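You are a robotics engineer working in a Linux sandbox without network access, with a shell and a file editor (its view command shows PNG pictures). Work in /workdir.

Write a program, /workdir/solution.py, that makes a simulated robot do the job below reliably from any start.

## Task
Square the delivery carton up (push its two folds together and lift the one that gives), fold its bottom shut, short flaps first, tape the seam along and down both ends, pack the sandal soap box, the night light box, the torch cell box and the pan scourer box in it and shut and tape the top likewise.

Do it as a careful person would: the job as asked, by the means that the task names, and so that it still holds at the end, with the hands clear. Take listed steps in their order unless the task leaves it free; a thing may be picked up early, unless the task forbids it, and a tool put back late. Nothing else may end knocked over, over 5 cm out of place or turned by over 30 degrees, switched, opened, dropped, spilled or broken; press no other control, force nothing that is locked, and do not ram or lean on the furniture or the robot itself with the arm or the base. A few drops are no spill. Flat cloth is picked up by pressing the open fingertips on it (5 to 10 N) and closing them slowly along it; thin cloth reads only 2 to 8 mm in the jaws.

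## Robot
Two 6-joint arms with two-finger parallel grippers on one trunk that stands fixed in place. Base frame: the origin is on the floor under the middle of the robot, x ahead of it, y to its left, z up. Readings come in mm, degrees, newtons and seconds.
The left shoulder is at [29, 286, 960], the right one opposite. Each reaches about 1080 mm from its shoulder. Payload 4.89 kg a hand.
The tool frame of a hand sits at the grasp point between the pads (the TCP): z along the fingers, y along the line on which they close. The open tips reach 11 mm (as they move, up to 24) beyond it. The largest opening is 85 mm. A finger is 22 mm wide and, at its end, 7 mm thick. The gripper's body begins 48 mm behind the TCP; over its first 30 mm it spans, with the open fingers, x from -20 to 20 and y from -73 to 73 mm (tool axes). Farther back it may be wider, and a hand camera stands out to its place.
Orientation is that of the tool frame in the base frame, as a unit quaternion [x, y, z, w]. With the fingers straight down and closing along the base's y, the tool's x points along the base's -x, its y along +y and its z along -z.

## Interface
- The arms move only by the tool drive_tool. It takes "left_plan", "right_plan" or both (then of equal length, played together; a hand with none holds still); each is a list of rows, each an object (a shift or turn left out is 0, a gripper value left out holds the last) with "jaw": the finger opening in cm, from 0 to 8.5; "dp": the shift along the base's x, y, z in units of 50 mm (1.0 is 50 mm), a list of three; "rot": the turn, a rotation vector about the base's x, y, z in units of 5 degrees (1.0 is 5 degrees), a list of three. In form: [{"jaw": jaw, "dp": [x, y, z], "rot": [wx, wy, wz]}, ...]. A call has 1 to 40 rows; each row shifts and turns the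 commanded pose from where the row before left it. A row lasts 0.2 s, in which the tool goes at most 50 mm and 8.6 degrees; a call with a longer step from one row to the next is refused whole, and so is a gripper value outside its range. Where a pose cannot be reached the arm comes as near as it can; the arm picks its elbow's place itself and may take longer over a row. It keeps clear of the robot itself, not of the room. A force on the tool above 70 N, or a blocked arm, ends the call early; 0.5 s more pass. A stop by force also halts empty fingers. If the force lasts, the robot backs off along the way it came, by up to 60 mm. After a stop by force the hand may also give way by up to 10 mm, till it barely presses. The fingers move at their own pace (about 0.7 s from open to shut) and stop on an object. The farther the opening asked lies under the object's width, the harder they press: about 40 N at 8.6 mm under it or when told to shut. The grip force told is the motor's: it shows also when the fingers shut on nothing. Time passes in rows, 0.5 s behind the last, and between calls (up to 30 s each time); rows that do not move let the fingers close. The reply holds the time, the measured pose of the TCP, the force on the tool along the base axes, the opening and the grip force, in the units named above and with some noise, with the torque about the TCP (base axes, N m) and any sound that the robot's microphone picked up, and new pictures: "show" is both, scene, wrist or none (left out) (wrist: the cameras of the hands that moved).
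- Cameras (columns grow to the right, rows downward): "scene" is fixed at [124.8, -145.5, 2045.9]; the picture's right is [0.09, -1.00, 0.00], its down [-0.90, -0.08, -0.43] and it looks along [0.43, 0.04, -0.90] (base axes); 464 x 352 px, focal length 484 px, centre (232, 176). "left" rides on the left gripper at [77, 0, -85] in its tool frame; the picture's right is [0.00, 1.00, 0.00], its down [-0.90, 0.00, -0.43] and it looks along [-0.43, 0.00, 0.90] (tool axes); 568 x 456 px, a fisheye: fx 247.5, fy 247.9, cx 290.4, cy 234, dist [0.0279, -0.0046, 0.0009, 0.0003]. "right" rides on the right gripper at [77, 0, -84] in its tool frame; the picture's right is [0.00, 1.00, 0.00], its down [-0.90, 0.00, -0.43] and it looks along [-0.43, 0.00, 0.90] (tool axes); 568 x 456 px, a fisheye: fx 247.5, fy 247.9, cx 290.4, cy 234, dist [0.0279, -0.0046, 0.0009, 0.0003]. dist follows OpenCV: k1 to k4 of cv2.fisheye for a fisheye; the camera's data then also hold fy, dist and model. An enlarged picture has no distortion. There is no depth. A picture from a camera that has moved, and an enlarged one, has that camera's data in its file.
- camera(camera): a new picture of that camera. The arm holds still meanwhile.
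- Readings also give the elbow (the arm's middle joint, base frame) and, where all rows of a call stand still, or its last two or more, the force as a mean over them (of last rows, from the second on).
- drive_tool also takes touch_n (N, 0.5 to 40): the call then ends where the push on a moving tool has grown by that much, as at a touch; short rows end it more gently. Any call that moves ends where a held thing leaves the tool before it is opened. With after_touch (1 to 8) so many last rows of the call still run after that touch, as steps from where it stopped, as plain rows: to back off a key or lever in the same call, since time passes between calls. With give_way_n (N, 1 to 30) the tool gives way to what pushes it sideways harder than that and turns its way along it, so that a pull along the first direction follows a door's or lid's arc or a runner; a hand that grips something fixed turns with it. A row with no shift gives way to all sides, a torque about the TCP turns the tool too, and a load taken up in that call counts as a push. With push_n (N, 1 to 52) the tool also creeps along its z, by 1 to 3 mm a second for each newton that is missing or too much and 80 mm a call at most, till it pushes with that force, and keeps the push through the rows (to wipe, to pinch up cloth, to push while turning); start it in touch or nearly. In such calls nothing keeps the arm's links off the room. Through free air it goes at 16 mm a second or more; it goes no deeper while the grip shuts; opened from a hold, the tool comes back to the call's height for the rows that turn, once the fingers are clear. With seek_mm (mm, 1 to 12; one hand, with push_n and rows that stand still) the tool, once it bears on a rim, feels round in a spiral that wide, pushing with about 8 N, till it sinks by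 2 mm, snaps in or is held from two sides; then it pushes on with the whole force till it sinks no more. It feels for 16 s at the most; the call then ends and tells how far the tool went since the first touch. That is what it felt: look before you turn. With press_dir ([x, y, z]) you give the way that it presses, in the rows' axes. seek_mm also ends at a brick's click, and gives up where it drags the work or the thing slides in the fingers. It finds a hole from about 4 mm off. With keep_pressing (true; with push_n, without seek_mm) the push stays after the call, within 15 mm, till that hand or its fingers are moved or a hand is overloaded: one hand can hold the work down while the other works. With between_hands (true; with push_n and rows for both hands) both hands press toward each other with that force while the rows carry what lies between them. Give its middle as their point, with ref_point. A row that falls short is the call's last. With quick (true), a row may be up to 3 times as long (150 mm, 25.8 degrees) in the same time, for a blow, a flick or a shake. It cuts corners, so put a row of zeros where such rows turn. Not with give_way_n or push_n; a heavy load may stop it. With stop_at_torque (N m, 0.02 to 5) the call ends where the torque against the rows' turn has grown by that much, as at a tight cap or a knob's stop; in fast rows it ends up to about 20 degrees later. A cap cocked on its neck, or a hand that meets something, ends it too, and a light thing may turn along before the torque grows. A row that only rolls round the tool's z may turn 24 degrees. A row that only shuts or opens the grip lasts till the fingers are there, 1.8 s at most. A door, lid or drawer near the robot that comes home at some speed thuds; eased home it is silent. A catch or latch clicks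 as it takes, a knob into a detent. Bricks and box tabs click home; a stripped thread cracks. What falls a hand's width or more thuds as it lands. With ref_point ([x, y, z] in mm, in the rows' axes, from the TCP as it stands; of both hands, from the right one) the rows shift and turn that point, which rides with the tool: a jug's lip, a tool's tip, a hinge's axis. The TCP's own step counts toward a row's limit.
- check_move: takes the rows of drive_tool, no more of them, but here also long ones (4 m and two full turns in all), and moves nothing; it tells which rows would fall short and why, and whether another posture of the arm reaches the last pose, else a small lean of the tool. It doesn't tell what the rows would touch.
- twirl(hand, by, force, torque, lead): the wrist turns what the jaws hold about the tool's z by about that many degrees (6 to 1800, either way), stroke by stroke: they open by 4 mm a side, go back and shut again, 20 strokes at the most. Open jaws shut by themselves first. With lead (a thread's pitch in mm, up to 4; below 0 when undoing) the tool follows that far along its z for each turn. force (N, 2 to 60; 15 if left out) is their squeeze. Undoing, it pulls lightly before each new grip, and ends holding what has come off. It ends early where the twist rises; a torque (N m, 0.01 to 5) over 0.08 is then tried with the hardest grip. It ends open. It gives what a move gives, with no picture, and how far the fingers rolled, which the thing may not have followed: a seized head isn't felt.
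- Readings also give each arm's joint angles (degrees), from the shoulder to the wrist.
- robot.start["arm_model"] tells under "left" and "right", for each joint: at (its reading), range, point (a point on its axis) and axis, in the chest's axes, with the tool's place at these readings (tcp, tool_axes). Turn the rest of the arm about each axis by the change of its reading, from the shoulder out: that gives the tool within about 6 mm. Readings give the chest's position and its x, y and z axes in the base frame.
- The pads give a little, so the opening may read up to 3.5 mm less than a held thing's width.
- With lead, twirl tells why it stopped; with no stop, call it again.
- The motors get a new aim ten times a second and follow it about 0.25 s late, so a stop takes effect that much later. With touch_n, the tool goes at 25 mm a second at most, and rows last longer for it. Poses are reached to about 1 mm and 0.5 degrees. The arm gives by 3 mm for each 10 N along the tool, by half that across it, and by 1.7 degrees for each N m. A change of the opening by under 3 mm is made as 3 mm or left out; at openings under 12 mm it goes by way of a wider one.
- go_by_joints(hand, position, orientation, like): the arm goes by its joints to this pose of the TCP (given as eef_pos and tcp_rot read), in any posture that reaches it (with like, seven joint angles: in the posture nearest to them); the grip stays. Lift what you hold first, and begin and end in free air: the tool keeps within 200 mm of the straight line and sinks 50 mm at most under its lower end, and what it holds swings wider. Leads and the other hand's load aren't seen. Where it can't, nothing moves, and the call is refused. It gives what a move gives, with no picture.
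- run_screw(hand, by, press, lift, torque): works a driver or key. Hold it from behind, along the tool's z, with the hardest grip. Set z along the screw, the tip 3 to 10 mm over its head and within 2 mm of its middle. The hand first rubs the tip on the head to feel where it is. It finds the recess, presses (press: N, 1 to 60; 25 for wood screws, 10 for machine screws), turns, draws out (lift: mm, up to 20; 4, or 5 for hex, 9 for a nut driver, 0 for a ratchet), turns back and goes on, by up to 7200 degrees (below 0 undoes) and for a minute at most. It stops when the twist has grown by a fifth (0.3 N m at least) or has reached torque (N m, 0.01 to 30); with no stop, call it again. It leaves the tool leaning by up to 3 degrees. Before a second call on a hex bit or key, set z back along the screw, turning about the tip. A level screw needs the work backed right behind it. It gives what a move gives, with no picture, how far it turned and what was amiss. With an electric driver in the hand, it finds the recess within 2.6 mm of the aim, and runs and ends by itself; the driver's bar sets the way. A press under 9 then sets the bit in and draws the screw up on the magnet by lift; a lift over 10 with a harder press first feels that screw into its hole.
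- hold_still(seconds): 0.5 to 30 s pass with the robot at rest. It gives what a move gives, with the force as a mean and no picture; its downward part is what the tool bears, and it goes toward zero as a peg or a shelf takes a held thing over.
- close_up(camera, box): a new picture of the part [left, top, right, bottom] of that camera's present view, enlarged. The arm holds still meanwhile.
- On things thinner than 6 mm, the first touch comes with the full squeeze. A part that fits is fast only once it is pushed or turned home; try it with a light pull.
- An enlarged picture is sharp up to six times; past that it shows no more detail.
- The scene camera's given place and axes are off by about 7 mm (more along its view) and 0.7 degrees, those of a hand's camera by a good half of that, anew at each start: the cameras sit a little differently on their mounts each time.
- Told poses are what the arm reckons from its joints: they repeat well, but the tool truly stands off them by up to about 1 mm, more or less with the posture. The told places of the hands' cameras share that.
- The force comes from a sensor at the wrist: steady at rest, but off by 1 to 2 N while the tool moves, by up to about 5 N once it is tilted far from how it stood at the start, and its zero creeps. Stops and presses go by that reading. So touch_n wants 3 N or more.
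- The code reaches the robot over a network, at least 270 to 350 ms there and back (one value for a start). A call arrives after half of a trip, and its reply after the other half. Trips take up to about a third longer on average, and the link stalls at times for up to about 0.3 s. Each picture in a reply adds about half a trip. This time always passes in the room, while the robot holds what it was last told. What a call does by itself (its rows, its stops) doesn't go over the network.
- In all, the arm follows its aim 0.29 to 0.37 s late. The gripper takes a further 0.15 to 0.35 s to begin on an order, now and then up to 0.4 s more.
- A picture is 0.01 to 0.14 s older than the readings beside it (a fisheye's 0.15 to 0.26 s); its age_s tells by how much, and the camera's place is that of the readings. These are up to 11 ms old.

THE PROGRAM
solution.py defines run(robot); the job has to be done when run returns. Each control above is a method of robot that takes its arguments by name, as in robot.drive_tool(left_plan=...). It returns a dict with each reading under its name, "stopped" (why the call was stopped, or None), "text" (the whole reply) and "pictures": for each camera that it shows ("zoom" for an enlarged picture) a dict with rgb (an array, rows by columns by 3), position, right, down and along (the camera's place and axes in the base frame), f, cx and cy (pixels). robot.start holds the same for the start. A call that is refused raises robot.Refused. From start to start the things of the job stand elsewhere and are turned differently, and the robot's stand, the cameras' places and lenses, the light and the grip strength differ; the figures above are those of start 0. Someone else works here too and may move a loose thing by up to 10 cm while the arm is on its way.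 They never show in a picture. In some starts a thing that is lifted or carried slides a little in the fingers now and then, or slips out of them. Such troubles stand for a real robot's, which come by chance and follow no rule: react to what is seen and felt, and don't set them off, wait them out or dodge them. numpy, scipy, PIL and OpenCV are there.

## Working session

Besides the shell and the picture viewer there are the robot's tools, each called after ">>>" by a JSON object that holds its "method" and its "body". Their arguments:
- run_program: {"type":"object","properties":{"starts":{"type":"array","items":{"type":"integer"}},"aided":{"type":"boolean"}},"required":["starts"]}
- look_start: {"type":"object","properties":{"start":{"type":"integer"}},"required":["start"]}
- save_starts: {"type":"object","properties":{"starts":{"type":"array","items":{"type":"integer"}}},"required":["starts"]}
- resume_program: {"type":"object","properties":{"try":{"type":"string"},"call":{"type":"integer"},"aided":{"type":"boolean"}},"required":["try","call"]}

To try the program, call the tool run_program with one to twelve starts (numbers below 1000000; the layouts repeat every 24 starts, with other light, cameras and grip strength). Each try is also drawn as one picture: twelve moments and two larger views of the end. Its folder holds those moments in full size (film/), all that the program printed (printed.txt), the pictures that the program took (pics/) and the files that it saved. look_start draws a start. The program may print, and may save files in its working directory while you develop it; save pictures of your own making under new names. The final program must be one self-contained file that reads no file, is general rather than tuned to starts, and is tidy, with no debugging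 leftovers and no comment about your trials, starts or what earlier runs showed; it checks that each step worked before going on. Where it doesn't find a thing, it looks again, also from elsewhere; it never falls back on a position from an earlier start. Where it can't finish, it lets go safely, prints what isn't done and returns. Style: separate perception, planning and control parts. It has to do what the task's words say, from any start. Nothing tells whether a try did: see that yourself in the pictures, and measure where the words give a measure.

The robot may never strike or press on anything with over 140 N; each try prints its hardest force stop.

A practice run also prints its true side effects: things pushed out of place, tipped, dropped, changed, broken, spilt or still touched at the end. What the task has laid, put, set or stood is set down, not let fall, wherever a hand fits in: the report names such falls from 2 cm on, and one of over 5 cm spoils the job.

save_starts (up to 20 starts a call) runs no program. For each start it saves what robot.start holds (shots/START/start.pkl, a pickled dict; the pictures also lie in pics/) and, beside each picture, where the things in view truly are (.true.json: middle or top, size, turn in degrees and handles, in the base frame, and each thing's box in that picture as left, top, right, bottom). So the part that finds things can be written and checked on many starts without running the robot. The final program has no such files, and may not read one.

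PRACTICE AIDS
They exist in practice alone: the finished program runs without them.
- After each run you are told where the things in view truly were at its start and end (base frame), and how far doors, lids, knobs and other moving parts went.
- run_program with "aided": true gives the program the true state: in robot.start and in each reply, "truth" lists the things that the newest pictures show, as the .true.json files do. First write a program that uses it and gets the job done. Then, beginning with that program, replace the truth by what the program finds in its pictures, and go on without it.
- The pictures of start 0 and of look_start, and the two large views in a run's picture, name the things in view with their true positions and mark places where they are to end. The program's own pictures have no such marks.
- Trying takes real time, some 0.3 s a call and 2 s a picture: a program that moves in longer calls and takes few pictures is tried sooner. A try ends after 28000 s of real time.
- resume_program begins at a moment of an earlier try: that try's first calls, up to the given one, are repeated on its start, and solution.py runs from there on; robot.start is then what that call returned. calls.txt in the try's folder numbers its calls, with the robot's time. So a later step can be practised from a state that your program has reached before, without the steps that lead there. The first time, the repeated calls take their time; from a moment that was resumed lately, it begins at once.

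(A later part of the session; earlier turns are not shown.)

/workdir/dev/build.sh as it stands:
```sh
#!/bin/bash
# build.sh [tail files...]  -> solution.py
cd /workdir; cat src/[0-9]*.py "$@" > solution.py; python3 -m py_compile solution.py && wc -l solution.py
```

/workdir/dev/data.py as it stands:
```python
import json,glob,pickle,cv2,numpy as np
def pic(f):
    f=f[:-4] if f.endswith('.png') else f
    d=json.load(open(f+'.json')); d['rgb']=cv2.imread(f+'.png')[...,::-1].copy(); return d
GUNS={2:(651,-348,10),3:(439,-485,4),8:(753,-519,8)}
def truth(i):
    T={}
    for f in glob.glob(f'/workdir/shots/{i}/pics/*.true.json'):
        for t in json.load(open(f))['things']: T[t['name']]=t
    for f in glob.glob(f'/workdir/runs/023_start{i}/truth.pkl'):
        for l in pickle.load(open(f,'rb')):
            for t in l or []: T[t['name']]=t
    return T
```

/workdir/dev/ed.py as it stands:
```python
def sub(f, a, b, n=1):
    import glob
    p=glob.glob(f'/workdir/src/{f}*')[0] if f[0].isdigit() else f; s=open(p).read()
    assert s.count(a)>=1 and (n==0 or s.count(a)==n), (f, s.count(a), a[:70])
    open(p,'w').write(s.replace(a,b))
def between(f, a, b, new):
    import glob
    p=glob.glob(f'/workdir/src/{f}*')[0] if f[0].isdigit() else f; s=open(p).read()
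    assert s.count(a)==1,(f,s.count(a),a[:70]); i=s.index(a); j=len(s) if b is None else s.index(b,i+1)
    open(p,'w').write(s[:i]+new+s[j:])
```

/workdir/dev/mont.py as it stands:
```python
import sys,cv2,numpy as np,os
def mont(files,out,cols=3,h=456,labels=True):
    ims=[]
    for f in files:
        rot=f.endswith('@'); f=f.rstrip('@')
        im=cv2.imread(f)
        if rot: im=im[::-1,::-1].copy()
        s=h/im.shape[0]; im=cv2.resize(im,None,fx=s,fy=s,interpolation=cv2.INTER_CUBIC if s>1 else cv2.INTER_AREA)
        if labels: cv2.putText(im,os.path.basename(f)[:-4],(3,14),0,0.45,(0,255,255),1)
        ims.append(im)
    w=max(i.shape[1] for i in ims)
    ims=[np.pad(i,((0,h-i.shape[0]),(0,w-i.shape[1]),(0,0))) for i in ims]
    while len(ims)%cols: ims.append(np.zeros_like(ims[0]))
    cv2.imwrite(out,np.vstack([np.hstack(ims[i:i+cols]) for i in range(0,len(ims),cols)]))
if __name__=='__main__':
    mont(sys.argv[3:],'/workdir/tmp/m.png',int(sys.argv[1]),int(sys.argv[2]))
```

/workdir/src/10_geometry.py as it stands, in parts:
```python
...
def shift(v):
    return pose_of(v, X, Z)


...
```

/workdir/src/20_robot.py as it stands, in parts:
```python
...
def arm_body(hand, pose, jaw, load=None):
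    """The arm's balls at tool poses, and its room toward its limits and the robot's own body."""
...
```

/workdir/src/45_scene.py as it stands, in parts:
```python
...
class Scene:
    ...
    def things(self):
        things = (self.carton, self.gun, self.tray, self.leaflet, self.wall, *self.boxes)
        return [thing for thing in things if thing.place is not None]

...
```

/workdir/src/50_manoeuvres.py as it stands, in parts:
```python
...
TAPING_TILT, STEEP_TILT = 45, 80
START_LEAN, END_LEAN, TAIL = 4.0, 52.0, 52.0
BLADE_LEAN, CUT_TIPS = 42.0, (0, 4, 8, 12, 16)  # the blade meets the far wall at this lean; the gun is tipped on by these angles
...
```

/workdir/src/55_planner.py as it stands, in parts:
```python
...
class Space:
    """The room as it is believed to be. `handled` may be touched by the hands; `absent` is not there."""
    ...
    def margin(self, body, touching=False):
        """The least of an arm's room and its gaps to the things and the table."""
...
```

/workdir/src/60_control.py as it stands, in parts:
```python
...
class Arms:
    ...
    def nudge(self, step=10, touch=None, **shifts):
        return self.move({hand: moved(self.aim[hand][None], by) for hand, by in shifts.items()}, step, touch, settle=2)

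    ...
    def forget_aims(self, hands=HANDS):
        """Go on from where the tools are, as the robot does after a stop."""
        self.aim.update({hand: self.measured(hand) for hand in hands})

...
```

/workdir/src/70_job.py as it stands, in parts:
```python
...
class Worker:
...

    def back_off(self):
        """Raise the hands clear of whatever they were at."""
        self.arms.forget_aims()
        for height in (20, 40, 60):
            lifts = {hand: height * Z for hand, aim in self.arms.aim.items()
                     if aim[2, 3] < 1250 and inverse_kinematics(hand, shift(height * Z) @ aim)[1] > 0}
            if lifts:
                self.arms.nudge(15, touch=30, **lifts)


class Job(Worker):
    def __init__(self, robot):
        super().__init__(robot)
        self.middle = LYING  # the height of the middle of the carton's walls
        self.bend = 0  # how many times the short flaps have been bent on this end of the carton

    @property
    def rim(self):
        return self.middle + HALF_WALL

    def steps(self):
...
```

```bash
cd /workdir && cat src/40_vision.py src/45_scene.py
```

```text
# ======================================================================================
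# Perception: cameras, colours, and the fit of a shape's outline to pictures
# ======================================================================================
def ramp(value, low, high):
    return np.clip((value - low) / (high - low), 0, 1).astype(np.float32)


def lookup(image, pixels):
    """The image's values at pixels [..., 2], 0 outside of it."""
    flat = np.clip(pixels.reshape(-1, 2), -9, 9999).astype(np.float32)
    padded = np.vstack([flat, np.zeros((-len(flat) % 1024, 2), np.float32)]).reshape(-1, 1024, 2)
    return cv2.remap(image, padded, None, cv2.INTER_LINEAR).ravel()[:len(flat)].reshape(pixels.shape[:-1])


class Camera:
    """What is learnt about one camera: its mount's error and the table's hue in its pictures."""

    def __init__(self):
        self.mount = np.zeros(6)
        self.table_hue = np.zeros(2)


class View:
    """One picture with its geometry and its maps of how much each pixel looks like a material."""

    def __init__(self, picture, camera):
        self.data, self.camera = picture, camera
        self.told = pose_of(picture["position"], np.array(picture["right"]), picture["along"])
        rgb = cv2.GaussianBlur(np.asarray(picture["rgb"], np.float32), (0, 0), 0.6)
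        self.hue = -np.diff(np.log(rgb + 6), axis=-1)
        self.light = rgb.mean(-1) / np.percentile(rgb.mean(-1), 92)
        self.clipped = rgb.max(-1) > 250
        self.maps = {}

    def pose(self, mount=None):
        mount = self.camera.mount if mount is None else mount
        return self.told @ shift(mount[:3]) @ turn(mount[3:])

    def project(self, points, mount=None):
        pose, data = self.pose(mount), self.data
        pose = pose.astype(points.dtype)
        x, y, z = np.moveaxis((points - pose[:3, 3]) @ pose[:3, :3], -1, 0)
        if data.get("model") == "fisheye":
            off_axis = np.hypot(x, y) + 1e-9
            angle = np.arctan2(off_axis, z)
            (k1, k2, k3, k4), square = map(float, data["dist"]), angle ** 2
            scale = angle * (1 + square * (k1 + square * (k2 + square * (k3 + square * k4)))) / off_axis
        else:
            scale = 1 / np.maximum(z, 1e-3)
        return np.stack([data["cx"] + data["f"] * x * scale, data["cy"] + data.get("fy", data["f"]) * y * scale], -1)

    def likeness(self, material):
        if material not in self.maps:
            self.maps[material] = self._classify(material)
        return self.maps[material]

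    def _classify(self, material):
        red, yellow = np.moveaxis(self.hue - self.camera.table_hue, -1, 0)
        warm, light = red + yellow, self.light
        if isinstance(material, Goods):
            distance = np.hypot(red - material.hue[0], yellow - material.hue[1])
            own = ramp(distance, 0.42, 0.25)
            if material is TORCH_CELLS:
                own = ramp(distance, 0.25, 0.12) * ramp(light, 0.55, 0.4)
            own = own * ramp(light, 0.04, 0.08)
            close_by = ramp(cv2.GaussianBlur(own, (0, 0), 4), 0.03, 0.1)
            stripe = ramp(light, 0.45, 0.6) * (1 - self.likeness("tray")) * (1 - self.likeness("table"))
            return np.maximum(own, close_by * stripe * (1 - self.likeness("card") * (material is not TORCH_CELLS)))
        rules = {
            "seen": lambda: np.maximum(ramp(light, 0.25, 0.36), ramp(np.hypot(red + 0.03, yellow + 0.11), 0.14, 0.24)),
            "above fingers": lambda: np.maximum(self.likeness("seen"), ramp(light, 0.03, 0.06) * self._upper_half()),
            "card": lambda: ramp(warm, 0.05, 0.25) * ramp(abs(red - 0.4 * warm), 0.25, 0.15),
            "red": lambda: ramp(red - 0.3 * yellow, 0.25, 0.65) * ramp(yellow, -0.35, -0.25),
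            "roll": lambda: np.maximum(ramp(warm, 0.3, 0.6) * ramp(yellow, -0.35, -0.25), self.likeness("red")),
            "tray": lambda: ramp(warm, -0.3, -0.55) * ramp(yellow, -0.05, -0.2),
            "table": lambda: (np.maximum(ramp(abs(warm - 0.01), 0.11, 0.06), self.clipped * ramp(warm, -0.13, -0.09))
                              * ramp(abs(red), 0.12, 0.08) * ramp(light, 0.3, 0.45)),
            "paper": lambda: np.maximum(ramp(warm, -0.04, -0.1), self.clipped) * ramp(light, 0.45, 0.6),
            "print": lambda: ramp(warm, -0.06, 0.06),
        }
        return rules[material]().astype(np.float32)

    def known(self, material):
        """Where a pixel tells something: the robot's dark parts hide all but dark goods."""
        if material == "table":
            return self.likeness("seen") * np.where(self.clipped, np.float32(0.2), np.float32(1))
        return self.likeness("above fingers" if material is TORCH_CELLS else "seen")

    def _upper_half(self):
        rows = np.arange(len(self.light))[:, None]
        return (rows < self.data["cy"] + 15) | (self.data.get("model") != "fisheye")


def learn_table_hue(views):
    """The table is the largest bright, faintly warm surface in a camera's first pictures."""
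    for camera in {view.camera for view in views}:
        hues = np.vstack([v.hue[(v.light > 0.6) & ~v.clipped] for v in views if v.camera is camera])
        warm = hues.sum(1)
        centres = np.arange(0.06, 0.3, 0.01)
        best = centres[np.argmax([(abs(warm - c) < 0.025).sum() for c in centres])]
        camera.table_hue = np.median(hues[abs(warm - best) < 0.03], axis=0)


def outline(view, solids, spacing):
    """Samples on the solids' common outline: weights of the corners, and directions along and out."""
    corners = np.vstack(solids)
    eye = view.pose()[:3, 3]
    gaze = pose_of(eye, X + 0.3 * Y, corners.mean(0) - eye)

    def flatten(points):
        local = (points - eye) @ gaze[:3, :3]
        return 300 * local[..., :2] / np.maximum(local[..., 2:], 5)

    weights, tangents, outwards, hulls, first = [], [], [], [], 0
    for solid in solids:
        hull = first + cv2.convexHull(flatten(solid).astype(np.float32), returnPoints=False).ravel()
        hulls.append(flatten(corners[hull]))
        for a, b in zip(hull, np.roll(hull, -1)):
            count = max(1, int(np.linalg.norm(corners[b] - corners[a]) / spacing))
            t = (np.arange(count) + 0.5) / count
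            block = np.zeros((count, len(corners)))
            block[:, a], block[:, b] = 1 - t, t
            out = unit(np.cross(corners[b] - corners[a], corners[a] - eye))
            weights.append(block)
            tangents += [unit(corners[b] - corners[a])] * count
            outwards += [out * np.sign(out @ (corners[a] - solid.mean(0)))] * count
        first += len(solid)
    weights, tangents, outwards = np.vstack(weights), np.array(tangents), np.array(outwards)
    beside = flatten(weights @ corners + 0.8 * outwards)
    free = np.ones(len(weights), bool)
    for hull in hulls:
        edges, offsets = np.roll(hull, -1, 0) - hull, beside[:, None] - hull
        side = edges[:, 0] * offsets[..., 1] - edges[:, 1] * offsets[..., 0]
        free &= (side > 0).any(1) & (side < 0).any(1)
    return weights[free], tangents[free], outwards[free]


def silhouette(parts, rim):
    """Marks for `search`: the material lies just inside of each part's outline and not just outside."""
    def marks(view, pose):
        found = []
        for material, solids in parts:
            solids = [apply(pose, solid) for solid in solids]
            corners = np.vstack(solids)
            weights, _, out = outline(view, solids, np.ptp(corners, axis=0).max() / 12)
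            found += [(weights @ corners - 0.8 * rim * out, material, 1), (weights @ corners + rim * out, material, -1)]
            if len(parts) == 1:
                found.append(((weights @ corners + corners.mean(0)) / 2, material, 0.5))
        return found
    return marks


def leaflet_marks(_, pose):
    """The leaflet has two rows of four brown drawings on white paper, and table before it."""
    columns = np.array([-146, -48, 51, 149])
    drawings = leaflet_face(np.r_[columns - 18, columns + 18], (0.2, 0.28, 0.62, 0.72))
    paper = np.vstack([leaflet_face(np.arange(-195, 196, 30), (0.06, 0.4)), leaflet_face((-202, 202), (0.2, 0.3, 0.6, 0.7))])
    before = grid(np.arange(-195, 196, 30), [-112], [0])
    return [(apply(pose, drawings), "print", 1), (apply(pose, paper), "paper", 1), (apply(pose, before), "paper", -0.5)]


def search(views, marks, height, centre, reach, yaws, step):
    """The place, within `reach` of `centre`, at which the marks fall best on their materials."""
    steps = np.arange(-reach, reach + 1, step)
    offsets = grid(steps, steps, [0])
    scores = np.zeros((len(yaws), len(offsets)))
    for (k, yaw), view in itertools.product(enumerate(yaws), views):
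        for points, material, weight in marks(view, planar([*centre, yaw], height)):
            pixels = view.project((points + offsets[:, None]).astype(np.float32))
            votes = (lookup(view.likeness(material), pixels) - 0.5) * lookup(view.known(material), pixels)
            scores[k] += weight * votes.mean(1) / len(views)
    k, best = np.unravel_index(scores.argmax(), scores.shape)
    return np.array([*(offsets[best, :2] + centre), yaws[k]]), scores.max()


def find_edges(view, material, points, tangents, outwards, reach):
    """For outline samples: the material's nearest edge pixel, its weighted normal, whether found, whether in sight."""
    pixels = view.project(points)
    normals = unit(view.project(points + tangents) - pixels)[:, ::-1] * [1, -1]
    per_mm = dot(view.project(points + outwards) - pixels, normals)
    normals, per_mm = normals * np.sign(per_mm)[:, None], abs(per_mm)
    limit = np.clip(reach * per_mm, 2, 20)
    steps = np.arange(-limit.max() - 3, limit.max() + 3.1, 0.5)
    line = pixels[:, None] + steps[:, None] * normals[:, None]
    along = normals[:, None, ::-1] * [1, -1]
    profile = sum(lookup(view.likeness(material), line + k * along) for k in (-1, 0, 1)) / 3
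    drop = cv2.filter2D(profile, -1, np.array([[1, 1, 1, 1, 0, -1, -1, -1, -1]]) / 4, borderType=cv2.BORDER_REPLICATE)
    known = cv2.erode(lookup(view.known(material), line), np.ones((1, 13)))
    merit = drop * (known > 0.3) * (abs(steps) <= limit[:, None]) * (1 - 0.3 * (steps / limit[:, None]) ** 2)
    best = merit.argmax(1)
    near = (abs(steps - steps[best, None]) <= 1) * np.maximum(drop, 1e-6) ** 2
    offset = (near * steps).sum(1) / near.sum(1)
    visible = known[:, np.argmin(abs(steps))] > 0.3
    return pixels + offset[:, None] * normals, normals / np.hypot(1, per_mm)[:, None], merit.max(1) > 0.3, visible


Fit = namedtuple("Fit", "values share spread")


def fit(views, parts, start, sigma, reaches=(12, 8, 5, 3, 3), calibrate=False):
    """Refine a shape's values so that its outline lies on the edges in the views.

    `parts` is a list of (material, function from the values to solids); `sigma` says how far the
    values may stray from `start`. With `calibrate` the cameras' mounts are fitted too. Returns the
    values, the share of the visible outline that was met, and the values' remaining spread.
    """
    cameras = list(dict.fromkeys(view.camera for view in views)) if calibrate else []
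    count = len(start)
    prior = np.r_[start, np.zeros(6 * len(cameras))]
    sigma = np.r_[sigma, [3, 3, 4, 0.4, 0.4, 0.4] * len(cameras)]
    values = np.concatenate([start] + [camera.mount for camera in cameras]).astype(float)
    for reach in reaches:
        marks, visible = [], 0
        for (k, (material, shape)), view in itertools.product(enumerate(parts), views):
            solids = shape(values[:count])
            weights, tangents, outwards = outline(view, solids, 7)
            edge, normal, found, seen = find_edges(view, material, weights @ np.vstack(solids), tangents, outwards, reach)
            marks.append((k, view, weights[found], edge[found], normal[found]))
            visible += (seen | found).sum()

        def residuals(trial):
            corners = [np.vstack(shape(trial[:count])) for _, shape in parts]
            mounts = dict(zip(cameras, trial[count:].reshape(-1, 6)))
            return np.concatenate([dot(view.project(weights @ corners[k], mounts.get(view.camera)) - edge, normal)
                                   for k, view, weights, edge, normal in marks])

        miss = residuals(values)
        slope = np.column_stack([(residuals(values + step) - miss) / 0.05 for step in 0.05 * np.eye(len(values))])
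        change = np.zeros(len(values))
        for _ in range(4):
            trust = 0.25 / (1 + ((miss + slope @ change) / (0.4 + 0.15 * reach)) ** 2)
            information = slope.T @ (trust[:, None] * slope) + np.diag(1 / sigma ** 2)
            change = np.linalg.solve(information, (prior - values) / sigma ** 2 - slope.T @ (trust * miss))
        values = values + change
        for camera, mount in zip(cameras, values[count:].reshape(-1, 6)):
            camera.mount = mount
    met = (abs(miss + slope @ change) < 1.5).sum()
    return Fit(values[:count], met / max(visible, 20), np.sqrt(np.diag(np.linalg.inv(information)))[:count])


def placed(shape, height):
    """A function from (x, y, yaw, further values of the shape) to its solids in the base frame."""
    def solids(values):
        pose = planar(values[:3], height)
        return [apply(pose, solid) for solid in (shape(*values[3:]) if callable(shape) else shape)]
    return solids


# The table as a map of cells, seen from above.
CELL = 8.0
MAP = np.stack(np.meshgrid(np.arange(150, 1300, CELL), np.arange(-1000, 800, CELL), 0, indexing="ij"), -1)[:, :, 0]


def plan_views(views, material, height):
    """For each view, the material's map on a level plane, and where that view tells something."""
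    pixels = [view.project(MAP + height * Z) for view in views]
    return (np.array([lookup(view.likeness(material), p) for view, p in zip(views, pixels)]),
            np.array([lookup(view.known(material), p) for view, p in zip(views, pixels)]))


def plan_view(views, material, height):
    like, known = plan_views(views, material, height)
    return (like * known).sum(0) / (known.sum(0) + 0.5)


def densest(chart, size):
    """The middle of the patch of this size that holds the most of a map."""
    blurred = cv2.GaussianBlur(chart.astype(np.float32), (0, 0), size / 3 / CELL)
    return MAP[np.unravel_index(blurred.argmax(), blurred.shape)][:2]


def table_height_by_sight(views):
    """The height at which the views agree best on where card lies."""
    def agreement(height):
        like, known = plan_views(views, "card", height)
        both = (like * known).sum(0) ** 2 - ((like * known) ** 2).sum(0)
        return both.sum() / ((like * known * (known.sum(0) - known)).sum() + 1)
    return max(np.arange(600.0, 900, 10), key=agreement) - 10


def table_outline(views, height):
    """The table top as a rectangle: its pose, with x away from the robot, and its half sizes."""
    top = cv2.morphologyEx((plan_view(views, "table", height) > 0.5).astype(np.uint8), cv2.MORPH_OPEN, np.ones((5, 5)))
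    if not top.any():
        raise Failed("the table is not in sight")
    _, labels, stats, _ = cv2.connectedComponentsWithStats(cv2.dilate(top, np.ones((9, 9))))
    cells = MAP[(labels == 1 + stats[1:, cv2.CC_STAT_AREA].argmax()) & (top > 0)]
    yaw = wrap(cv2.minAreaRect(cells[:, :2].astype(np.float32))[2], 90)
    if np.ptp(cells @ heading(yaw)) > np.ptp(cells @ heading(yaw + 90)):
        yaw = wrap(yaw + 90, 180)
    axes = heading(np.array([yaw, yaw + 90]))
    low, high = (cells @ axes.T).min(0), (cells @ axes.T).max(0)
    return planar((low + high) / 2 @ axes + yaw * Z, height), (high - low) / 2


# ======================================================================================
# Perception: the things on the table
# ======================================================================================
GOOD_SHARE, POOR_SHARE = 0.75, 0.4


class Thing:
    """What is believed of a thing: its place, its form (such as flap angles) and its looks."""

    def __init__(self, name, parts=(), size=50, bulk=None, period=180):
        self.name, self.size, self.bulk, self.period = name, size, bulk, period
        self.place, self.views = None, []
        self.become(parts)

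    def become(self, parts, form=(), play=(), others=()):
        """`parts` pairs materials with shapes (solids, or functions of the form).

        `play` is the form's spread; `others` are forms that the thing may have taken instead.
        """
        self.parts, self.form, self.play, self.others = parts, np.array(form, float), np.array(play, float), list(others)
        self.views = []

    def looks(self, form=None):
        form = self.form if form is None else form
        return [(material, shape(*form) if callable(shape) else shape) for material, shape in self.parts]

    def solids(self):
        return self.bulk or self.looks()[0][1]


class Scene:
    """The table and the things on it."""

    def __init__(self):
        self.height, self.table = None, None
        self.carton = Thing("carton", [("card", tube_shape(FLAT))], 200)
        self.gun = Thing("tape gun", [("red", GUN_RED), ("roll", GUN_ROLL + GUN_RED)], 200, GUN_BULK, 360)
        self.tray = Thing("tray", [("tray", TRAY)], 200)
        self.leaflet = Thing("leaflet", bulk=LEAFLET)
        self.wall = Thing("wall", bulk=WALL_AND_SHELF)
        self.boxes = [Thing(goods.name, [(goods, goods_shape(goods, TRAY_FLOOR))]) for goods in GOODS]

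    def things(self):
        things = (self.carton, self.gun, self.tray, self.leaflet, self.wall, *self.boxes)
        return [thing for thing in things if thing.place is not None]

    def set_table(self, pose, half):
        self.table = pose, half
        self.wall.place = place_of(pose @ shift(min(half[0], TABLE_DEPTH - half[0]) * X))

    def pose(self, thing):
        return planar(thing.place, self.height)

    def room_on_table(self, points):
        pose, half = self.table
        return (half - abs((points - pose[:3, 3]) @ pose[:3, :2])).min(-1)

    def _fit(self, thing, views, place, form, calibrate=False):
        parts = [(material, placed(shape, self.height)) for material, shape in thing.parts]
        return fit(views, parts, np.r_[place, form], np.r_[25, 25, 12, thing.play], calibrate=calibrate)

    def _search(self, thing, views, form, centre, reach, yaws, calibrate=False):
        """The best fit that begins from a search; each quarter of the yaws gets its own."""
        step = 12 if thing.parts[0][0] in ("card", "tray") else 8
        marks, results = silhouette(thing.looks(form), step), []
        for sector in np.array_split(yaws, max(1, len(yaws) // 7)):
            place, score = search(views, marks, self.height, centre, reach, sector, step)
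            results.append((score, search(views, marks, self.height, place[:2], step, place[2] + np.arange(-9, 10, 3), step / 3)))
        results.sort(key=lambda entry: -entry[1][1])
        fits = [self._fit(thing, views, place, form, calibrate) for _, (place, _) in results[:1 if calibrate else 3]]
        return max(fits, key=lambda result: result.share)

    def _locate(self, thing, views):
        """The best fit near where a thing was, and how far its rim would have moved."""
        result = self._fit(thing, views, thing.place, thing.form)
        for form in [thing.form] + thing.others:
            if result.share < GOOD_SHARE:
                elsewhere = self._search(thing, views, form, thing.place[:2], 132, thing.place[2] + np.arange(-48, 49, 12))
                result = elsewhere if elsewhere.share > result.share + 0.08 else result
        change = result.values[:3] - thing.place
        return result, np.linalg.norm(change[:2]) + thing.size / 130 * abs(change[2])

    def _adopt(self, thing, result, views):
        if result.share >= POOR_SHARE:
            thing.place, thing.form, thing.views = result.values[:3], result.values[3:], views
        return result.share >= POOR_SHARE

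    def discover(self, thing, views, calibrate=False):
        """Look for a thing anywhere on the table, or a box anywhere about the tray."""
        chart = plan_view(views, thing.parts[0][0], self.height + 15) * (self.room_on_table(MAP) > -20)
        if thing in self.boxes and self.tray.place is not None:
            chart *= np.linalg.norm(MAP[..., :2] - self.tray.place[:2], axis=-1) < 300
        yaws = np.arange(0, thing.period, 12) + (0 if thing.place is None else thing.place[2] - thing.period / 2)
        return self._adopt(thing, self._search(thing, views, thing.form, densest(chart, thing.size), 40 + thing.size / 2, yaws, calibrate), [])

    def follow(self, thing, views):
        """Find a thing near where it was. Returns how far it has moved, or None if it is not seen."""
        result, shifted = self._locate(thing, views)
        return shifted if self._adopt(thing, result, views) else None

    def confirm(self, thing, views):
        """Whether close views show a thing where it was seen last. If so, they refine its place."""
        result, shifted = self._locate(thing, views)
        if result.share < POOR_SHARE or shifted > 8:
            return False
        views = thing.views[:4] + views
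        return self._adopt(thing, self._fit(thing, views, thing.place, thing.form), views)

    def survey(self, views):
        """Find the table and all things, and learn the cameras' errors from the flat carton. Returns what is missing."""
        learn_table_hue(views)
        self.height = table_height_by_sight(views)
        self.set_table(*table_outline(views, self.height))
        if not self.discover(self.carton, views, calibrate=True):
            return [self.carton]
        self._find_slots(views)
        result = fit(views, [("card", lambda values: placed(tube_shape(FLAT), values[3])(values[:3]))],
                     np.r_[self.carton.place, self.height], [25, 25, 12, 15], calibrate=True)
        self.carton.place, self.height = result.values[:3], result.values[3]
        missing = [thing for thing in (self.tray, self.gun, *self.boxes) if not self.discover(thing, views)]
        place, score = search(views, leaflet_marks, self.height, self.table[0][:2, 3], 400, np.arange(-170, -9, 10), 16)
        if score < 0.4:
            return missing + [self.leaflet]
        self.leaflet.place, _ = search(views, leaflet_marks, self.height, place[:2], 20, place[2] + np.arange(-8, 9, 2), 4)
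        return missing

    def correct_height(self, height, views):
        """Fit the survey anew to the table's height as it was felt."""
        self.height = height
        for thing in (self.carton, self.tray, self.gun, *self.boxes):
            self._adopt(thing, self._fit(thing, views, thing.place, thing.form, calibrate=thing is self.carton), [])

    def _find_slots(self, views):
        """The flat carton's outline is the same when turned round; the slots between its upper flaps are not."""
        def darkness(place):
            slot, beside = (apply(planar(place, self.height), grid(xs, (-105, -90, -75, 75, 90, 105), [10]))
                            for xs in ((37, 40, 43), (26, 54)))
            return sum(lookup(view.light, view.project(beside)).mean() - lookup(view.light, view.project(slot)).mean()
                       for view in views)

        place = self.carton.place
        best = max((place, place + 180 * Z + 2 * FLAT_MIDDLE * heading(place[2])), key=darkness)
        self.carton.place = np.array([*best[:2], wrap(best[2])])


def gun_in_hand(views, tool, grip):
    """The tool's pose in the gun's frame as the views show it, or None. `grip` is how it was seen last."""
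    def regrip(values):
        return grip @ shift(values[:3]) @ turn(values[3:])

    def part(solids):
        return lambda values: [apply(tool @ np.linalg.inv(regrip(values)), solid) for solid in solids]

    result = fit(views, [("red", part(GUN_RED))], np.zeros(6), [6, 1, 6, 0.7, 4, 0.7], reaches=(14, 12, 8, 5, 3, 3))
    return regrip(result.values) if result.share > POOR_SHARE else None


def untaped(views, frame, rim):
    """The stretches of the seam and the end walls on which no view shows a band unlike the card beside it."""
    end, top = HALF_LENGTH + CARD / 2, rim + CARD / 2
    stretches = {"the seam": (grid(np.arange(-100, 101, 20), [0], [top]), Z),
                 "the left end": (grid([-end], [0], top - np.array([10, 22, 34])), -X),
                 "the right end": (grid([end], [0], top - np.array([10, 22, 34])), X)}
    bare = []
    for name, (points, normal) in stretches.items():
        contrasts = []
        for view in views:
            if unit(view.pose()[:3, 3] - apply(frame, points).mean(0)) @ frame[:3, :3] @ normal > 0.1:
                pixels = view.project(apply(frame, points[:, None] + Y * column([-10, 10, -42, 42])))
                colours = np.stack([lookup(np.ascontiguousarray(layer), pixels)
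                                    for layer in (*np.moveaxis(view.hue, -1, 0), 0.3 * np.log(view.light + 0.02))], -1)
                contrasts.append(np.linalg.norm(colours[:, :2] - colours[:, 2:], axis=-1))
        if contrasts and (np.max(contrasts, axis=0).min(-1) < 0.06).mean() > 0.15:
            bare.append(name)
    return bare
```

```bash
cd /workdir && ls runs/037_start1/pics | tail -8; grep -n "heard" runs/037_start1/texts.txt | cut -c1-200 | head -40; cat dev/tail.py; cat dev/mk.sh dev/once.py
```

```text
335_right.json
335_right.png
374_right.json
374_right.png
380_left.json
380_left.png
381_right.json
381_right.png
91:--- 291 ['stopped', 'text', 'time_s', 'chest position', 'chest axes', 'heard', 'truth', 'pictures']
114:heard: rip
115:--- 293 ['stopped', 'text', 'time_s', 'chest position', 'chest axes', 'heard', 'truth', 'pictures']
138:heard: snap, rip, rip
139:--- 294 ['stopped', 'text', 'time_s', 'chest position', 'chest axes', 'heard', 'truth', 'pictures']
162:heard: rip, rip
163:--- 297 ['stopped', 'text', 'time_s', 'chest position', 'chest axes', 'heard', 'truth', 'pictures']
186:heard: rip
209:--- 302 ['stopped', 'text', 'time_s', 'chest position', 'chest axes', 'heard', 'truth', 'pictures']
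232:heard: rip, rip, rip
233:--- 304 ['stopped', 'text', 'time_s', 'chest position', 'chest axes', 'heard', 'truth', 'pictures']
256:heard: rip, rip, rip
257:--- 312 ['stopped', 'text', 'time_s', 'chest position', 'chest axes', 'heard', 'truth', 'pictures']
280:heard: rip, rip
281:--- 313 ['stopped', 'text', 'time_s', 'chest position', 'chest axes', 'heard', 'truth', 'pictures']
304:heard: rip
305:--- 314 ['stopped', 'text', 'time_s', 'chest position', 'chest axes', 'heard', 'truth', 'pictures']
328:heard: rip, snap, rip
329:--- 315 ['stopped', 'text', 'time_s', 'chest position', 'chest axes', 'heard', 'truth', 'pictures']
352:heard: snap


# ---------------- DEV TAIL ----------------
import json, time, traceback, pickle
np.set_printoptions(precision=1, suppress=True, linewidth=220)
RESUME = None
STOP_AFTER = None
_print = print
_log = None
def log(*a):
    global _log
    if _log is None: _log = open('log.txt', 'w')
    _log.write(' '.join(str(x) for x in a) + '\n'); _log.flush()
def print(*a):
    log('PRINT', *a); _print(*[str(x)[:160] for x in a])
class Proxy:
    def __init__(s, r):
        s.r, s.start, s.Refused, s.n, s.t, s.truth = r, r.start, r.Refused, (RESUME or {}).get('call', 0), 0, {}
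    def __getattr__(s, name):
        def call(**kw):
            st = [f.name for f in traceback.extract_stack()[:-1]]
            where = [f for f in traceback.extract_stack()[:-1] if f.name not in ('move', '_drive', 'nudge', 'glide', 'picture', 'look', '<listcomp>', 'set_jaws', 'wait', 'roll', 'press_down')][-1]
            try: rep = getattr(s.r, name)(**kw)
            except s.Refused as e:
                log('  REFUSED', name, e); raise
            s.n += 1
            for t in rep.get('truth') or []: s.truth[t['name']] = t
            if name in ('camera', 'close_up'):
                log(f'  {s.n} cam {kw["camera"]}'); return rep
            s.t = rep['time_s']
            hands = [h for h in HANDS if f'{h}_plan' in kw] or HANDS
            n = len(kw.get('left_plan') or kw.get('right_plan') or [])
            heard = re.findall(r'heard:.*', rep['text'])
            log(f'  {s.n} t{s.t:.0f} {where.name}:{where.lineno} r{n}', *[f"{h[0].upper()}{np.array(rep[h + '_eef_pos'])} F{np.array(rep[h + '_ft_force'])} w{rep[h + '_width']:.0f}/{rep[h + '_finger_force']:.0f}" for h in hands], *heard, (rep['stopped'] or '')[:90])
            if heard or rep['stopped']: open('texts.txt', 'a').write(f'--- {s.n} {[k for k in rep if not k.startswith(HANDS)]}\n{rep["text"]}\n')
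            return rep
        return call
TN = {'carton': 'delivery carton', 'tape gun': 'red tape gun', 'tray': 'picking tray', 'leaflet': 'carton leaflet'}
def _truth(name):
    t = ROBOT.truth.get(TN.get(name, name))
    if t is None: return ''
    return 'TRUE %s' % np.array([*(t['handles'][0] if name == 'tape gun' else t.get('centre', t.get('top'))), t['yaw']])
def _wrap(cls, name, after):
    old = getattr(cls, name)
    def new(self, *a, **k):
        r = old(self, *a, **k); after(self, r, *a); return r
    setattr(cls, name, new)
_wrap(Scene, '_locate', lambda s, r, th, v: log(f'    locate {th.name} {r[0].values} share {r[0].share:.2f} moved {r[1]:.1f} spread {r[0].spread}', _truth(th.name)))
_wrap(Scene, 'confirm', lambda s, r, th, v: log(f'    confirm {r} {th.place} {th.form}'))
_wrap(Scene, 'discover', lambda s, r, th, *a: log(f'    discover {th.name} {r} {th.place}', _truth(th.name)))
_wrap(Scene, 'correct_height', lambda s, r, *a: log(f'    height {s.height:.1f}', *[f'\n      {t.name} {t.place} {_truth(t.name)}' for t in s.things()]))
_wrap(Worker, 'find_place', lambda s, r, th, *a: log(f'    place for {th.name} {r}'))
_wrap(Roller, '_drive', lambda s, r, leg, *a: log(f'      roller at {leg[0][-1]} lean {leg[2][-1, 0]:.0f} want {leg[3][-1, 0]} felt {r[0]:.1f} offset {s.offset}'))
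_gih = gun_in_hand
def gun_in_hand(views, tool, grip, *a):
    g = _gih(views, tool, grip, *a)
    log('    gun in hand', None if g is None else difference(grip, g))
    t = ROBOT.truth.get('red tape gun')
    if t and g is not None: log('      handle seen', (tool @ np.linalg.inv(g) @ [0, 0, GUN_HEIGHT, 1])[:3], 'true', t['handles'][0])
    return g
def _kind(c):
    sh = c.parts[0][1]
    return 'tube' if sh is tube_shape else 'standing' if callable(sh) else 'flat' if len(sh) == 8 else 'lying'
def _state(job):
    sc = job.scene; L = lambda v: None if v is None else np.asarray(v).tolist()
    return dict(call=ROBOT.n, height=sc.height, table=None if sc.table is None else [L(x) for x in sc.table], kind=_kind(sc.carton),
                things=[[L(t.place), L(t.form), L(t.play)] for t in (sc.carton, sc.gun, sc.tray, sc.leaflet, *sc.boxes)],
                cams={k: [L(c.mount), L(c.table_hue)] for k, c in job.cameras.items()}, jaw=job.arms.jaw, aim={h: L(a) for h, a in job.arms.aim.items()},
                reserved={k: L(v) for k, v in job.reserved.items()},
                attrs={k: v for k, v in vars(job).items() if isinstance(v, (int, float, str, bool))})
def _table(P, half):
    return (P, half) if half[0] < half[1] else (P @ turn(-90 * Z), half[::-1])
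def _restore(job, S):
    sc = job.scene; sc.height = S['height']; sc.set_table(*_table(*map(np.array, S['table']))); vars(job).update(S['attrs'])
    sc.carton.parts = [('card', {'tube': tube_shape, 'standing': functools.partial(standing_shape, job.rim), 'flat': tube_shape(FLAT), 'lying': lying_shape(1)}[S['kind']])]
    for t, (p, f, pl) in zip((sc.carton, sc.gun, sc.tray, sc.leaflet, *sc.boxes), S['things']):
        t.place, t.form, t.play = None if p is None else np.array(p), np.array(f), np.array(pl)
    for k, (m, h) in S['cams'].items(): job.cameras[k].mount, job.cameras[k].table_hue = np.array(m), np.array(h)
    job.arms.jaw.update(S['jaw']); job.reserved = {k: np.array(v) for k, v in S['reserved'].items()}
class Done(Exception): pass
_steps = Job.steps
def _dev_steps(job):
    states, out = {}, []
    if RESUME: _restore(job, RESUME)
    def wrapped(k, name, step):
        def go():
            states.setdefault(k, _state(job)); json.dump(states, open('state.json', 'w'))
            if STOP_AFTER is not None and k > STOP_AFTER: raise Done
            log(f'== {k} {name} (call {ROBOT.n}, t {ROBOT.t:.0f})')
            step()
        return go
    return [(n, wrapped(k, n, s)) for k, (n, s) in enumerate(_steps(job))][RESUME['step'] if RESUME else 0:]
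Job.steps = _dev_steps
_run = run
def run(robot):
    global ROBOT
    ROBOT = Proxy(robot)
    try: _run(ROBOT)
    except Done: log('STOPPED')
    except Exception: log(traceback.format_exc()); _print('CRASH', traceback.format_exc()[-300:])
#!/bin/bash
# mk.sh [-r TRY STEP] [-s STOP_AFTER] [extra tails]
cd /workdir; : > tmp/cfg.py
while [ $# -gt 0 ]; do case $1 in
 -r) python3 - "$2" "$3" >> tmp/cfg.py <<'PY'
import json,sys
S=json.load(open(f'/workdir/runs/{sys.argv[1]}/state.json'))[sys.argv[2]]; S['step']=int(sys.argv[2]); print('RESUME =',repr(S)); sys.stderr.write(f"resume call {S['call']}\n")
PY
 shift 3;;
 -s) echo "STOP_AFTER = $2" >> tmp/cfg.py; shift 2;;
 *) cat $1 >> tmp/cfg.py; shift;;
esac; done
dev/build.sh dev/tail.py tmp/cfg.py


def _run(robot):
    job = Job(robot)
    for name, step in job.steps(): step()
```

```bash
cd /workdir && python3 dev/mont.py 2 700 runs/037_start1/pics/380_left.png runs/037_start1/pics/381_right.png; sed -n 115,140p runs/037_start1/texts.txt; grep -h "heard" runs/034_start1/log.txt | sed 's/.*heard/heard/'
```

```text
--- 293 ['stopped', 'text', 'time_s', 'chest position', 'chest axes', 'heard', 'truth', 'pictures']
time_s: 896.0
left_eef_pos: [518.7, -127.0, 855.6]
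left_tcp_rot: [0.415, 0.892, -0.074, 0.16]
left_ft_force: [-0.9, -0.1, 19.1]
left_mean force: [-0.78, -0.02, 19.18]
left_moment: [0.05, 0.2, 0.01]
left_width: 88.0
left_finger_force: 5.6
left_joint angles: [37.7, 33.4, 0.0, 99.4, 152.6, 85.8, -11.4]
left_elbow: [240.9, 271.1, 1315.0]
right_eef_pos: [637.6, -271.7, 1029.1]
right_tcp_rot: [-0.356, 0.852, 0.021, 0.383]
right_ft_force: [3.1, -5.6, -2.8]
right_mean force: [2.87, -5.64, -3.52]
right_moment: [-0.83, -0.81, -0.14]
right_width: 22.1
right_finger_force: 30.7
right_joint angles: [-8.2, 3.8, 0.0, 125.5, 169.1, 66.7, -45.0]
right_elbow: [89.2, -416.9, 1383.9]
right joints allow a turn about the tool's z of: [220.0, -130.0]
chest position: [-0.4, -0.3, 960.0]
chest axes: [[1.0, 0.0, 0.0002], [0.0, 1.0, 0.0001], [-0.0002, -0.0001, 1.0]]
heard: snap, rip, rip
--- 294 ['stopped', 'text', 'time_s', 'chest position', 'chest axes', 'heard', 'truth', 'pictures']
time_s: 900.8
heard: rip, rip 
heard: rip 
heard: rip 
heard: rip 
heard: rip, rip, rip 
heard: rip, rip, rip 
heard: rip, rip 
heard: rip 
heard: rip 
heard: snap 
```

View /workdir/tmp/m.png

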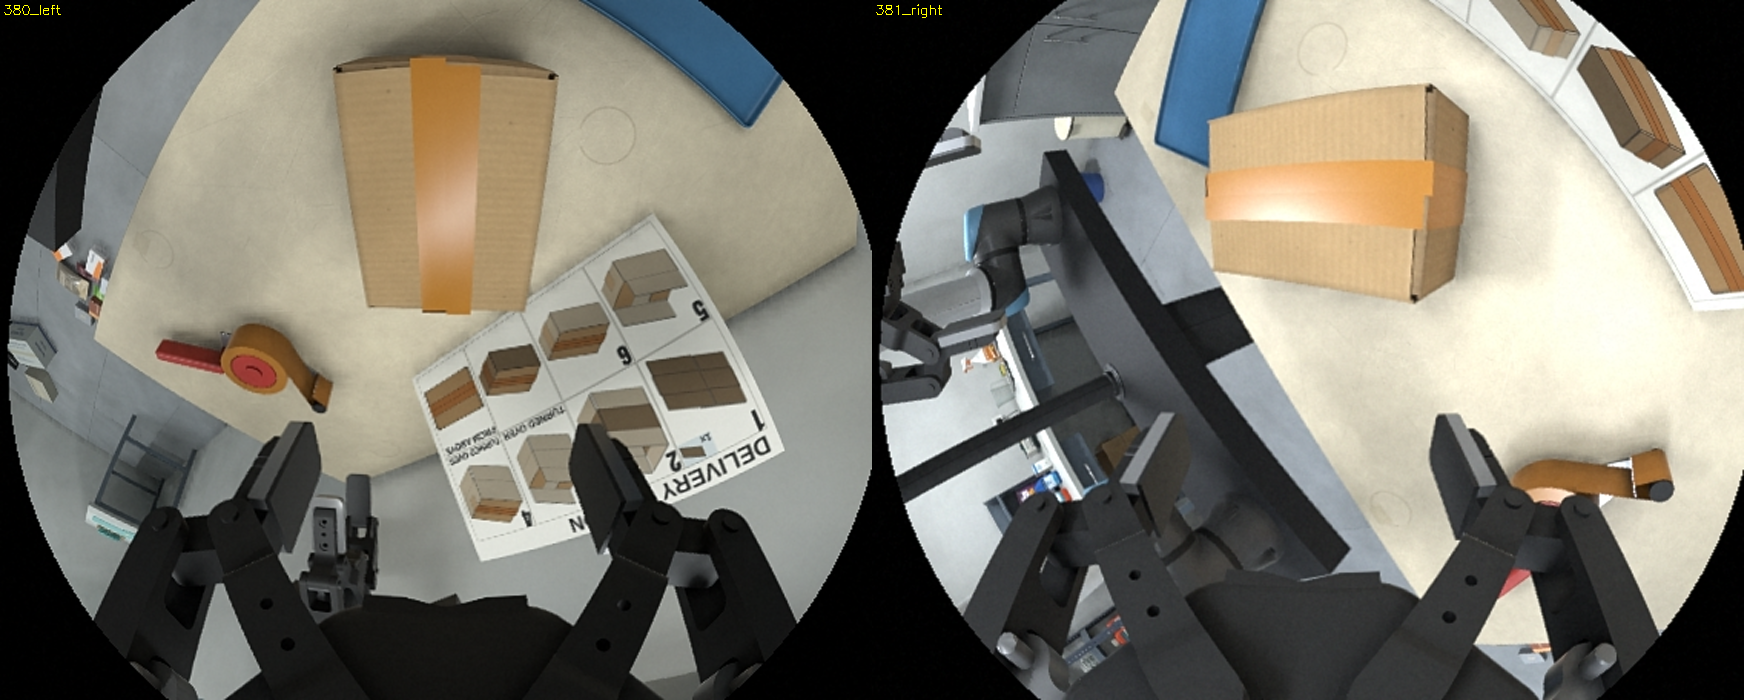

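```bash
cd /workdir; cat dev/dry.py dev/dryall.sh dev/ed.py dev/redo.py; ls tmp/*.pkl | wc -l; ls shots | head -40 | tr '\n' ' '
```

```text
exec(open('/workdir/dev/lib.py').read())
class Mock:
    class Refused(Exception): pass
    def __init__(s,st):
        s.start=st; s.t=0; s.n=0; s.w={h:85. for h in HANDS}; s.job=None; s.worst={}
        s.c={h:Arms(s).measured(h) for h in HANDS}
    def reply(s,stop=None):
        d={'stopped':stop,'text':'','time_s':s.t,'pictures':{}}
        for h in HANDS:
            d[h+'_eef_pos']=s.c[h][:3,3]; d[h+'_tcp_rot']=Rotation.from_matrix(s.c[h][:3,:3]).as_quat(); d[h+'_ft_force']=[0,0,0]; d[h+'_width']=max(s.w[h],22 if h=='right' and s.w[h]==0 else 0); d[h+'_finger_force']=20
        # clamp force
        gap=np.linalg.norm(s.c['left'][:3,3]-s.c['right'][:3,3])
        if s.w['left']==70 and gap<260: u=unit(s.c['right'][:3,3]-s.c['left'][:3,3]); d['right_ft_force']=17*u; d['left_ft_force']=-17*u
        return d
    def note(s,k,v):
        if v<s.worst.get(k,(1e9,))[0]: s.worst[k]=(round(float(v)),s.step)
    def drive_tool(s,left_plan=None,right_plan=None,touch_n=None,**kw):
        pl={h:v for h,v in(('left',left_plan),('right',right_plan)) if v}; s.n+=1; P={h:[] for h in HANDS}; stop=None
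        assert len(set(map(len,pl.values())))==1 and max(map(len,pl.values()))<=40
        for i in range(len(next(iter(pl.values())))):
            for h,v in pl.items():
                r=v[i]; assert np.linalg.norm(r['dp'])<=1.001 and np.linalg.norm(r['rot'])<=1.72,r
                p=s.c[h][:3,3]+np.array(r['dp'])*50; s.c[h]=turn(np.array(r['rot'])*5)@s.c[h]; s.c[h][:3,3]=p; s.w[h]=r['jaw']*10
            for h in HANDS: P[h].append(s.c[h])
            s.t+=.2
            if touch_n and s.step.startswith('find') and min(s.c[h][2,3] for h in HANDS)<758.5: stop='changed by'; break
        s.t+=.9
        B={h:arm_body(h,np.array(P[h]),s.w[h]) for h in HANDS}
        s.note('room',min(b.room.min() for b in B.values()))
        s.note('links',min(ball_gap(B['left'],B['right'],ARM).min(),ball_gap(B['right'],B['left'],ARM).min()))
        sc=s.job.scene
        if sc.table is not None:
            for th in (sc.leaflet,sc.tray,sc.wall):
                O=Obstacles([apply(sc.pose(th),x) for x in th.solids()])
                if not s.step.startswith('pack') or th is not sc.tray: s.note(th.name,min(O.gap(b.centres,b.radii).min() for b in B.values()))
        return s.reply(stop)
    def hold_still(s,seconds): s.t+=seconds; return s.reply()
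def dry(i,verbose=False):
    table,places=pickle.load(open(f'/workdir/tmp/layout{i}.pkl','rb'))
    m=Mock(pickle.load(open(f'/workdir/shots/{i}/start.pkl','rb'))); job=m.job=Job(m); sc=job.scene; m.pics=0
    def survey(v):
        sc.height=740; sc.set_table(*(table if table[1][0]<table[1][1] else (table[0]@turn(-90*Z),table[1][::-1])))
        for x,p in zip([sc.carton,sc.gun,sc.tray,sc.leaflet]+sc.boxes,places): x.place=np.array(p,float)
        return []
    def look(c): m.pics+=len(c); return list(c)
    sc.survey=survey; sc.correct_height=lambda *a:None; sc.follow=lambda *a:0; sc.confirm=lambda *a:True; job.look=look
    job.arms.press_down=lambda h,f,u: job.arms.nudge(3,**{h:-6*Z})
    log=[]; choose=job.choose
    def ch(thing,options):
        plan,mg=job.space(thing).best(options,sc.pose(thing),job.arms.aim)
        if mg<5 and f'{m.step[:9]}:{list(plan.phases)[2 if len(plan.phases)>2 else 1]}={mg:.0f}' not in log: log.append(f'{m.step[:9]}:{list(plan.phases)[2 if len(plan.phases)>2 else 1]}={mg:.0f}')
        return choose(thing,options)
    job.choose=ch; t0=time.time(); pl=[]
    carry=job.carry
    def cr(turns,*a):
        carry(turns,*a); pl.append(m.step[:4]+('~' if turns==0 else '')+str(sc.carton.place.round().astype(int).tolist()).replace(' ',''))
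    job.carry=cr
    for name,step in job.steps():
        m.step=name; t1=time.time(); before=None if sc.carton.place is None else (sc.carton.place.copy(),sc.gun.place.copy())
        try: step()
        except Failed as e:
            print(i,'FAILED',name,e,pl,log,flush=True)
            if verbose: raise
            return job
        if before and abs(before[0]-sc.carton.place).max()>1 and name.startswith('make'): pl.append(name[:4]+str(sc.carton.place.round().astype(int).tolist()).replace(' ',''))
        if before and abs(before[1]-sc.gun.place).max()>1 and name.startswith('make'): pl.append('GUN'+str((sc.gun.place-before[1]).round().astype(int).tolist()).replace(' ',''))
        if verbose: print(name,'%.0f %.0fs'%(m.t,time.time()-t1),flush=True)
    print(i,f'ok t{m.t:.0f} calls{m.n} pics{m.pics} cpu{time.time()-t0:.0f}',*pl,{k:(v[0],v[1][:9]) for k,v in m.worst.items() if v[0]<5},*log,flush=True)
    return job
gun_in_hand=lambda v,t,g:g
untaped=lambda *a:[]
_d=Roller._drive
Roller._drive=lambda s,leg,step:(leg[3][-1,0],_d(s,leg,step)[1])
if __name__=='__main__':
    dry(int(sys.argv[1]),len(sys.argv)==2)
#!/bin/bash
cd /workdir; export OMP_NUM_THREADS=1
L="${@:-$(seq 0 23)}"; echo $L | tr ' ' '\n' | xargs -P2 -I{} python3 dev/dry.py {} -q 2>&1 | sort -n
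def sub(f, a, b, n=1):
    import glob
    p=glob.glob(f'/workdir/src/{f}*')[0] if f[0].isdigit() else f; s=open(p).read()
    assert s.count(a)>=1 and (n==0 or s.count(a)==n), (f, s.count(a), a[:70])
    open(p,'w').write(s.replace(a,b))
def between(f, a, b, new):
    import glob
    p=glob.glob(f'/workdir/src/{f}*')[0] if f[0].isdigit() else f; s=open(p).read()
    assert s.count(a)==1,(f,s.count(a),a[:70]); i=s.index(a); j=len(s) if b is None else s.index(b,i+1)
    open(p,'w').write(s[:i]+new+s[j:])
# redo.py RUN STEP [LAST]: offline planning from a saved state
import sys; _a=sys.argv; __name__='x'
exec(open('/workdir/dev/dry.py').read())
import json
_t=open('/workdir/dev/tail.py').read(); exec(_t[_t.index('def _table('):_t.index('class Done')])
def mockjob(run,step):
    S=json.load(open(f'/workdir/runs/{run}/state.json'))[str(step)]
    m=Mock(pickle.load(open('/workdir/shots/1/start.pkl','rb'))); job=m.job=Job(m); _restore(job,S); sc=job.scene; m.step='x'
    if 'aim' in S:
        for h in HANDS: m.c[h]=np.array(S['aim'][h]); job.arms.aim[h]=np.array(S['aim'][h]); m.w[h]=S['jaw'][h]
    sc.follow=lambda *a:0; sc.confirm=lambda *a:True; job.look=list; job.arms.press_down=lambda h,f,u: job.arms.nudge(3,**{h:-6*Z})
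    return job,m
24
0 1 10 11 12 13 14 15 16 17 18 19 2 20 21 22 23 3 4 5 6 7 8 9 
```

```bash
cd /workdir && cat > tmp/e.py <<'EOF'
exec(open('/workdir/dev/ed.py').read())
sub('50','START_LEAN, END_LEAN, TAIL = 4.0, 52.0, 52.0','START_LEAN, END_LEAN = 4.0, 52.0\nTAIL = 45.0  # how far the tape runs down an end wall: not quite to its middle, where the other seam\'s tape ends')
between('70','    def back_off(self):','\n\nclass Job(','''    def back_off(self):
        """Raise the hands clear of whatever they were at, as far as the shelf lets them."""
        arms = self.arms
        arms.forget_aims()
        if self.scene.table is None:
            return
        overhead = Space(self.scene, absent=[thing for thing in self.scene.things() if thing is not self.scene.wall])
        for height in (20, 40, 60):
            lifts = {}
            for (hand, aim), way in itertools.product(arms.aim.items(), (Z, Z - X)):
                if aim[2, 3] < 1150 and overhead.margin(arm_body(hand, shift(height * way) @ aim, 85), touching=True) > 0:
                    lifts.setdefault(hand, height * way)
            if lifts:
                arms.nudge(15, touch=30, **lifts)
''')
EOF
python3 tmp/e.py && cat dev/lib.py | head -20 && (time dev/dryall.sh > tmp/dry.txt) 2>&1 | tail -3
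```

```text
import sys,glob,time,pickle; sys.path.insert(0,'/workdir/dev')
from data import pic,truth
exec(''.join(open(f).read() for f in sorted(glob.glob('/workdir/src/[0-9]*.py'))))
np.set_printoptions(precision=1,suppress=True,linewidth=220)
def draw(view,solids,im=None,col=(0,255,255)):
    if im is None: im=cv2.resize(view.data['rgb'][...,::-1].copy(),None,fx=2,fy=2,interpolation=cv2.INTER_CUBIC)
    w,_,_=outline(view,solids,5)
    for p in view.project(w@np.vstack(solids)): cv2.circle(im,tuple(int(x) for x in np.clip(p*2+.5,-99,9999).round()),1,col,-1)
    return im
def tplace(t): return np.array([*t['centre'][:2],t['yaw']])
def show(ims,cols=3,scale=1):
    while len(ims)%cols: ims.append(np.zeros_like(ims[0]))
    m=np.vstack([np.hstack(ims[i:i+cols]) for i in range(0,len(ims),cols)]); cv2.imwrite('/workdir/tmp/m.png',cv2.resize(m,None,fx=scale,fy=scale,interpolation=cv2.INTER_AREA))
def survey_views(i,run='023'):
    cams={h:Camera() for h in HANDS}
    V=[View(pic(f'/workdir/runs/{run}_start{i}/pics/00{k}_{h}'),cams[h]) for k in(1,2,3) for h in HANDS]
    learn_table_hue(V); return V,cams
def all_views(i):
    V,cams=survey_views(i); return V+[View(pic(f'/workdir/runs/023_start{i}/pics/001_scene'),Camera())]
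TN={'carton':'delivery carton','tape gun':'red tape gun','tray':'picking tray','leaflet':'carton leaflet'}
real	8m41.202s
user	16m39.366s
sys	0m13.117s
```

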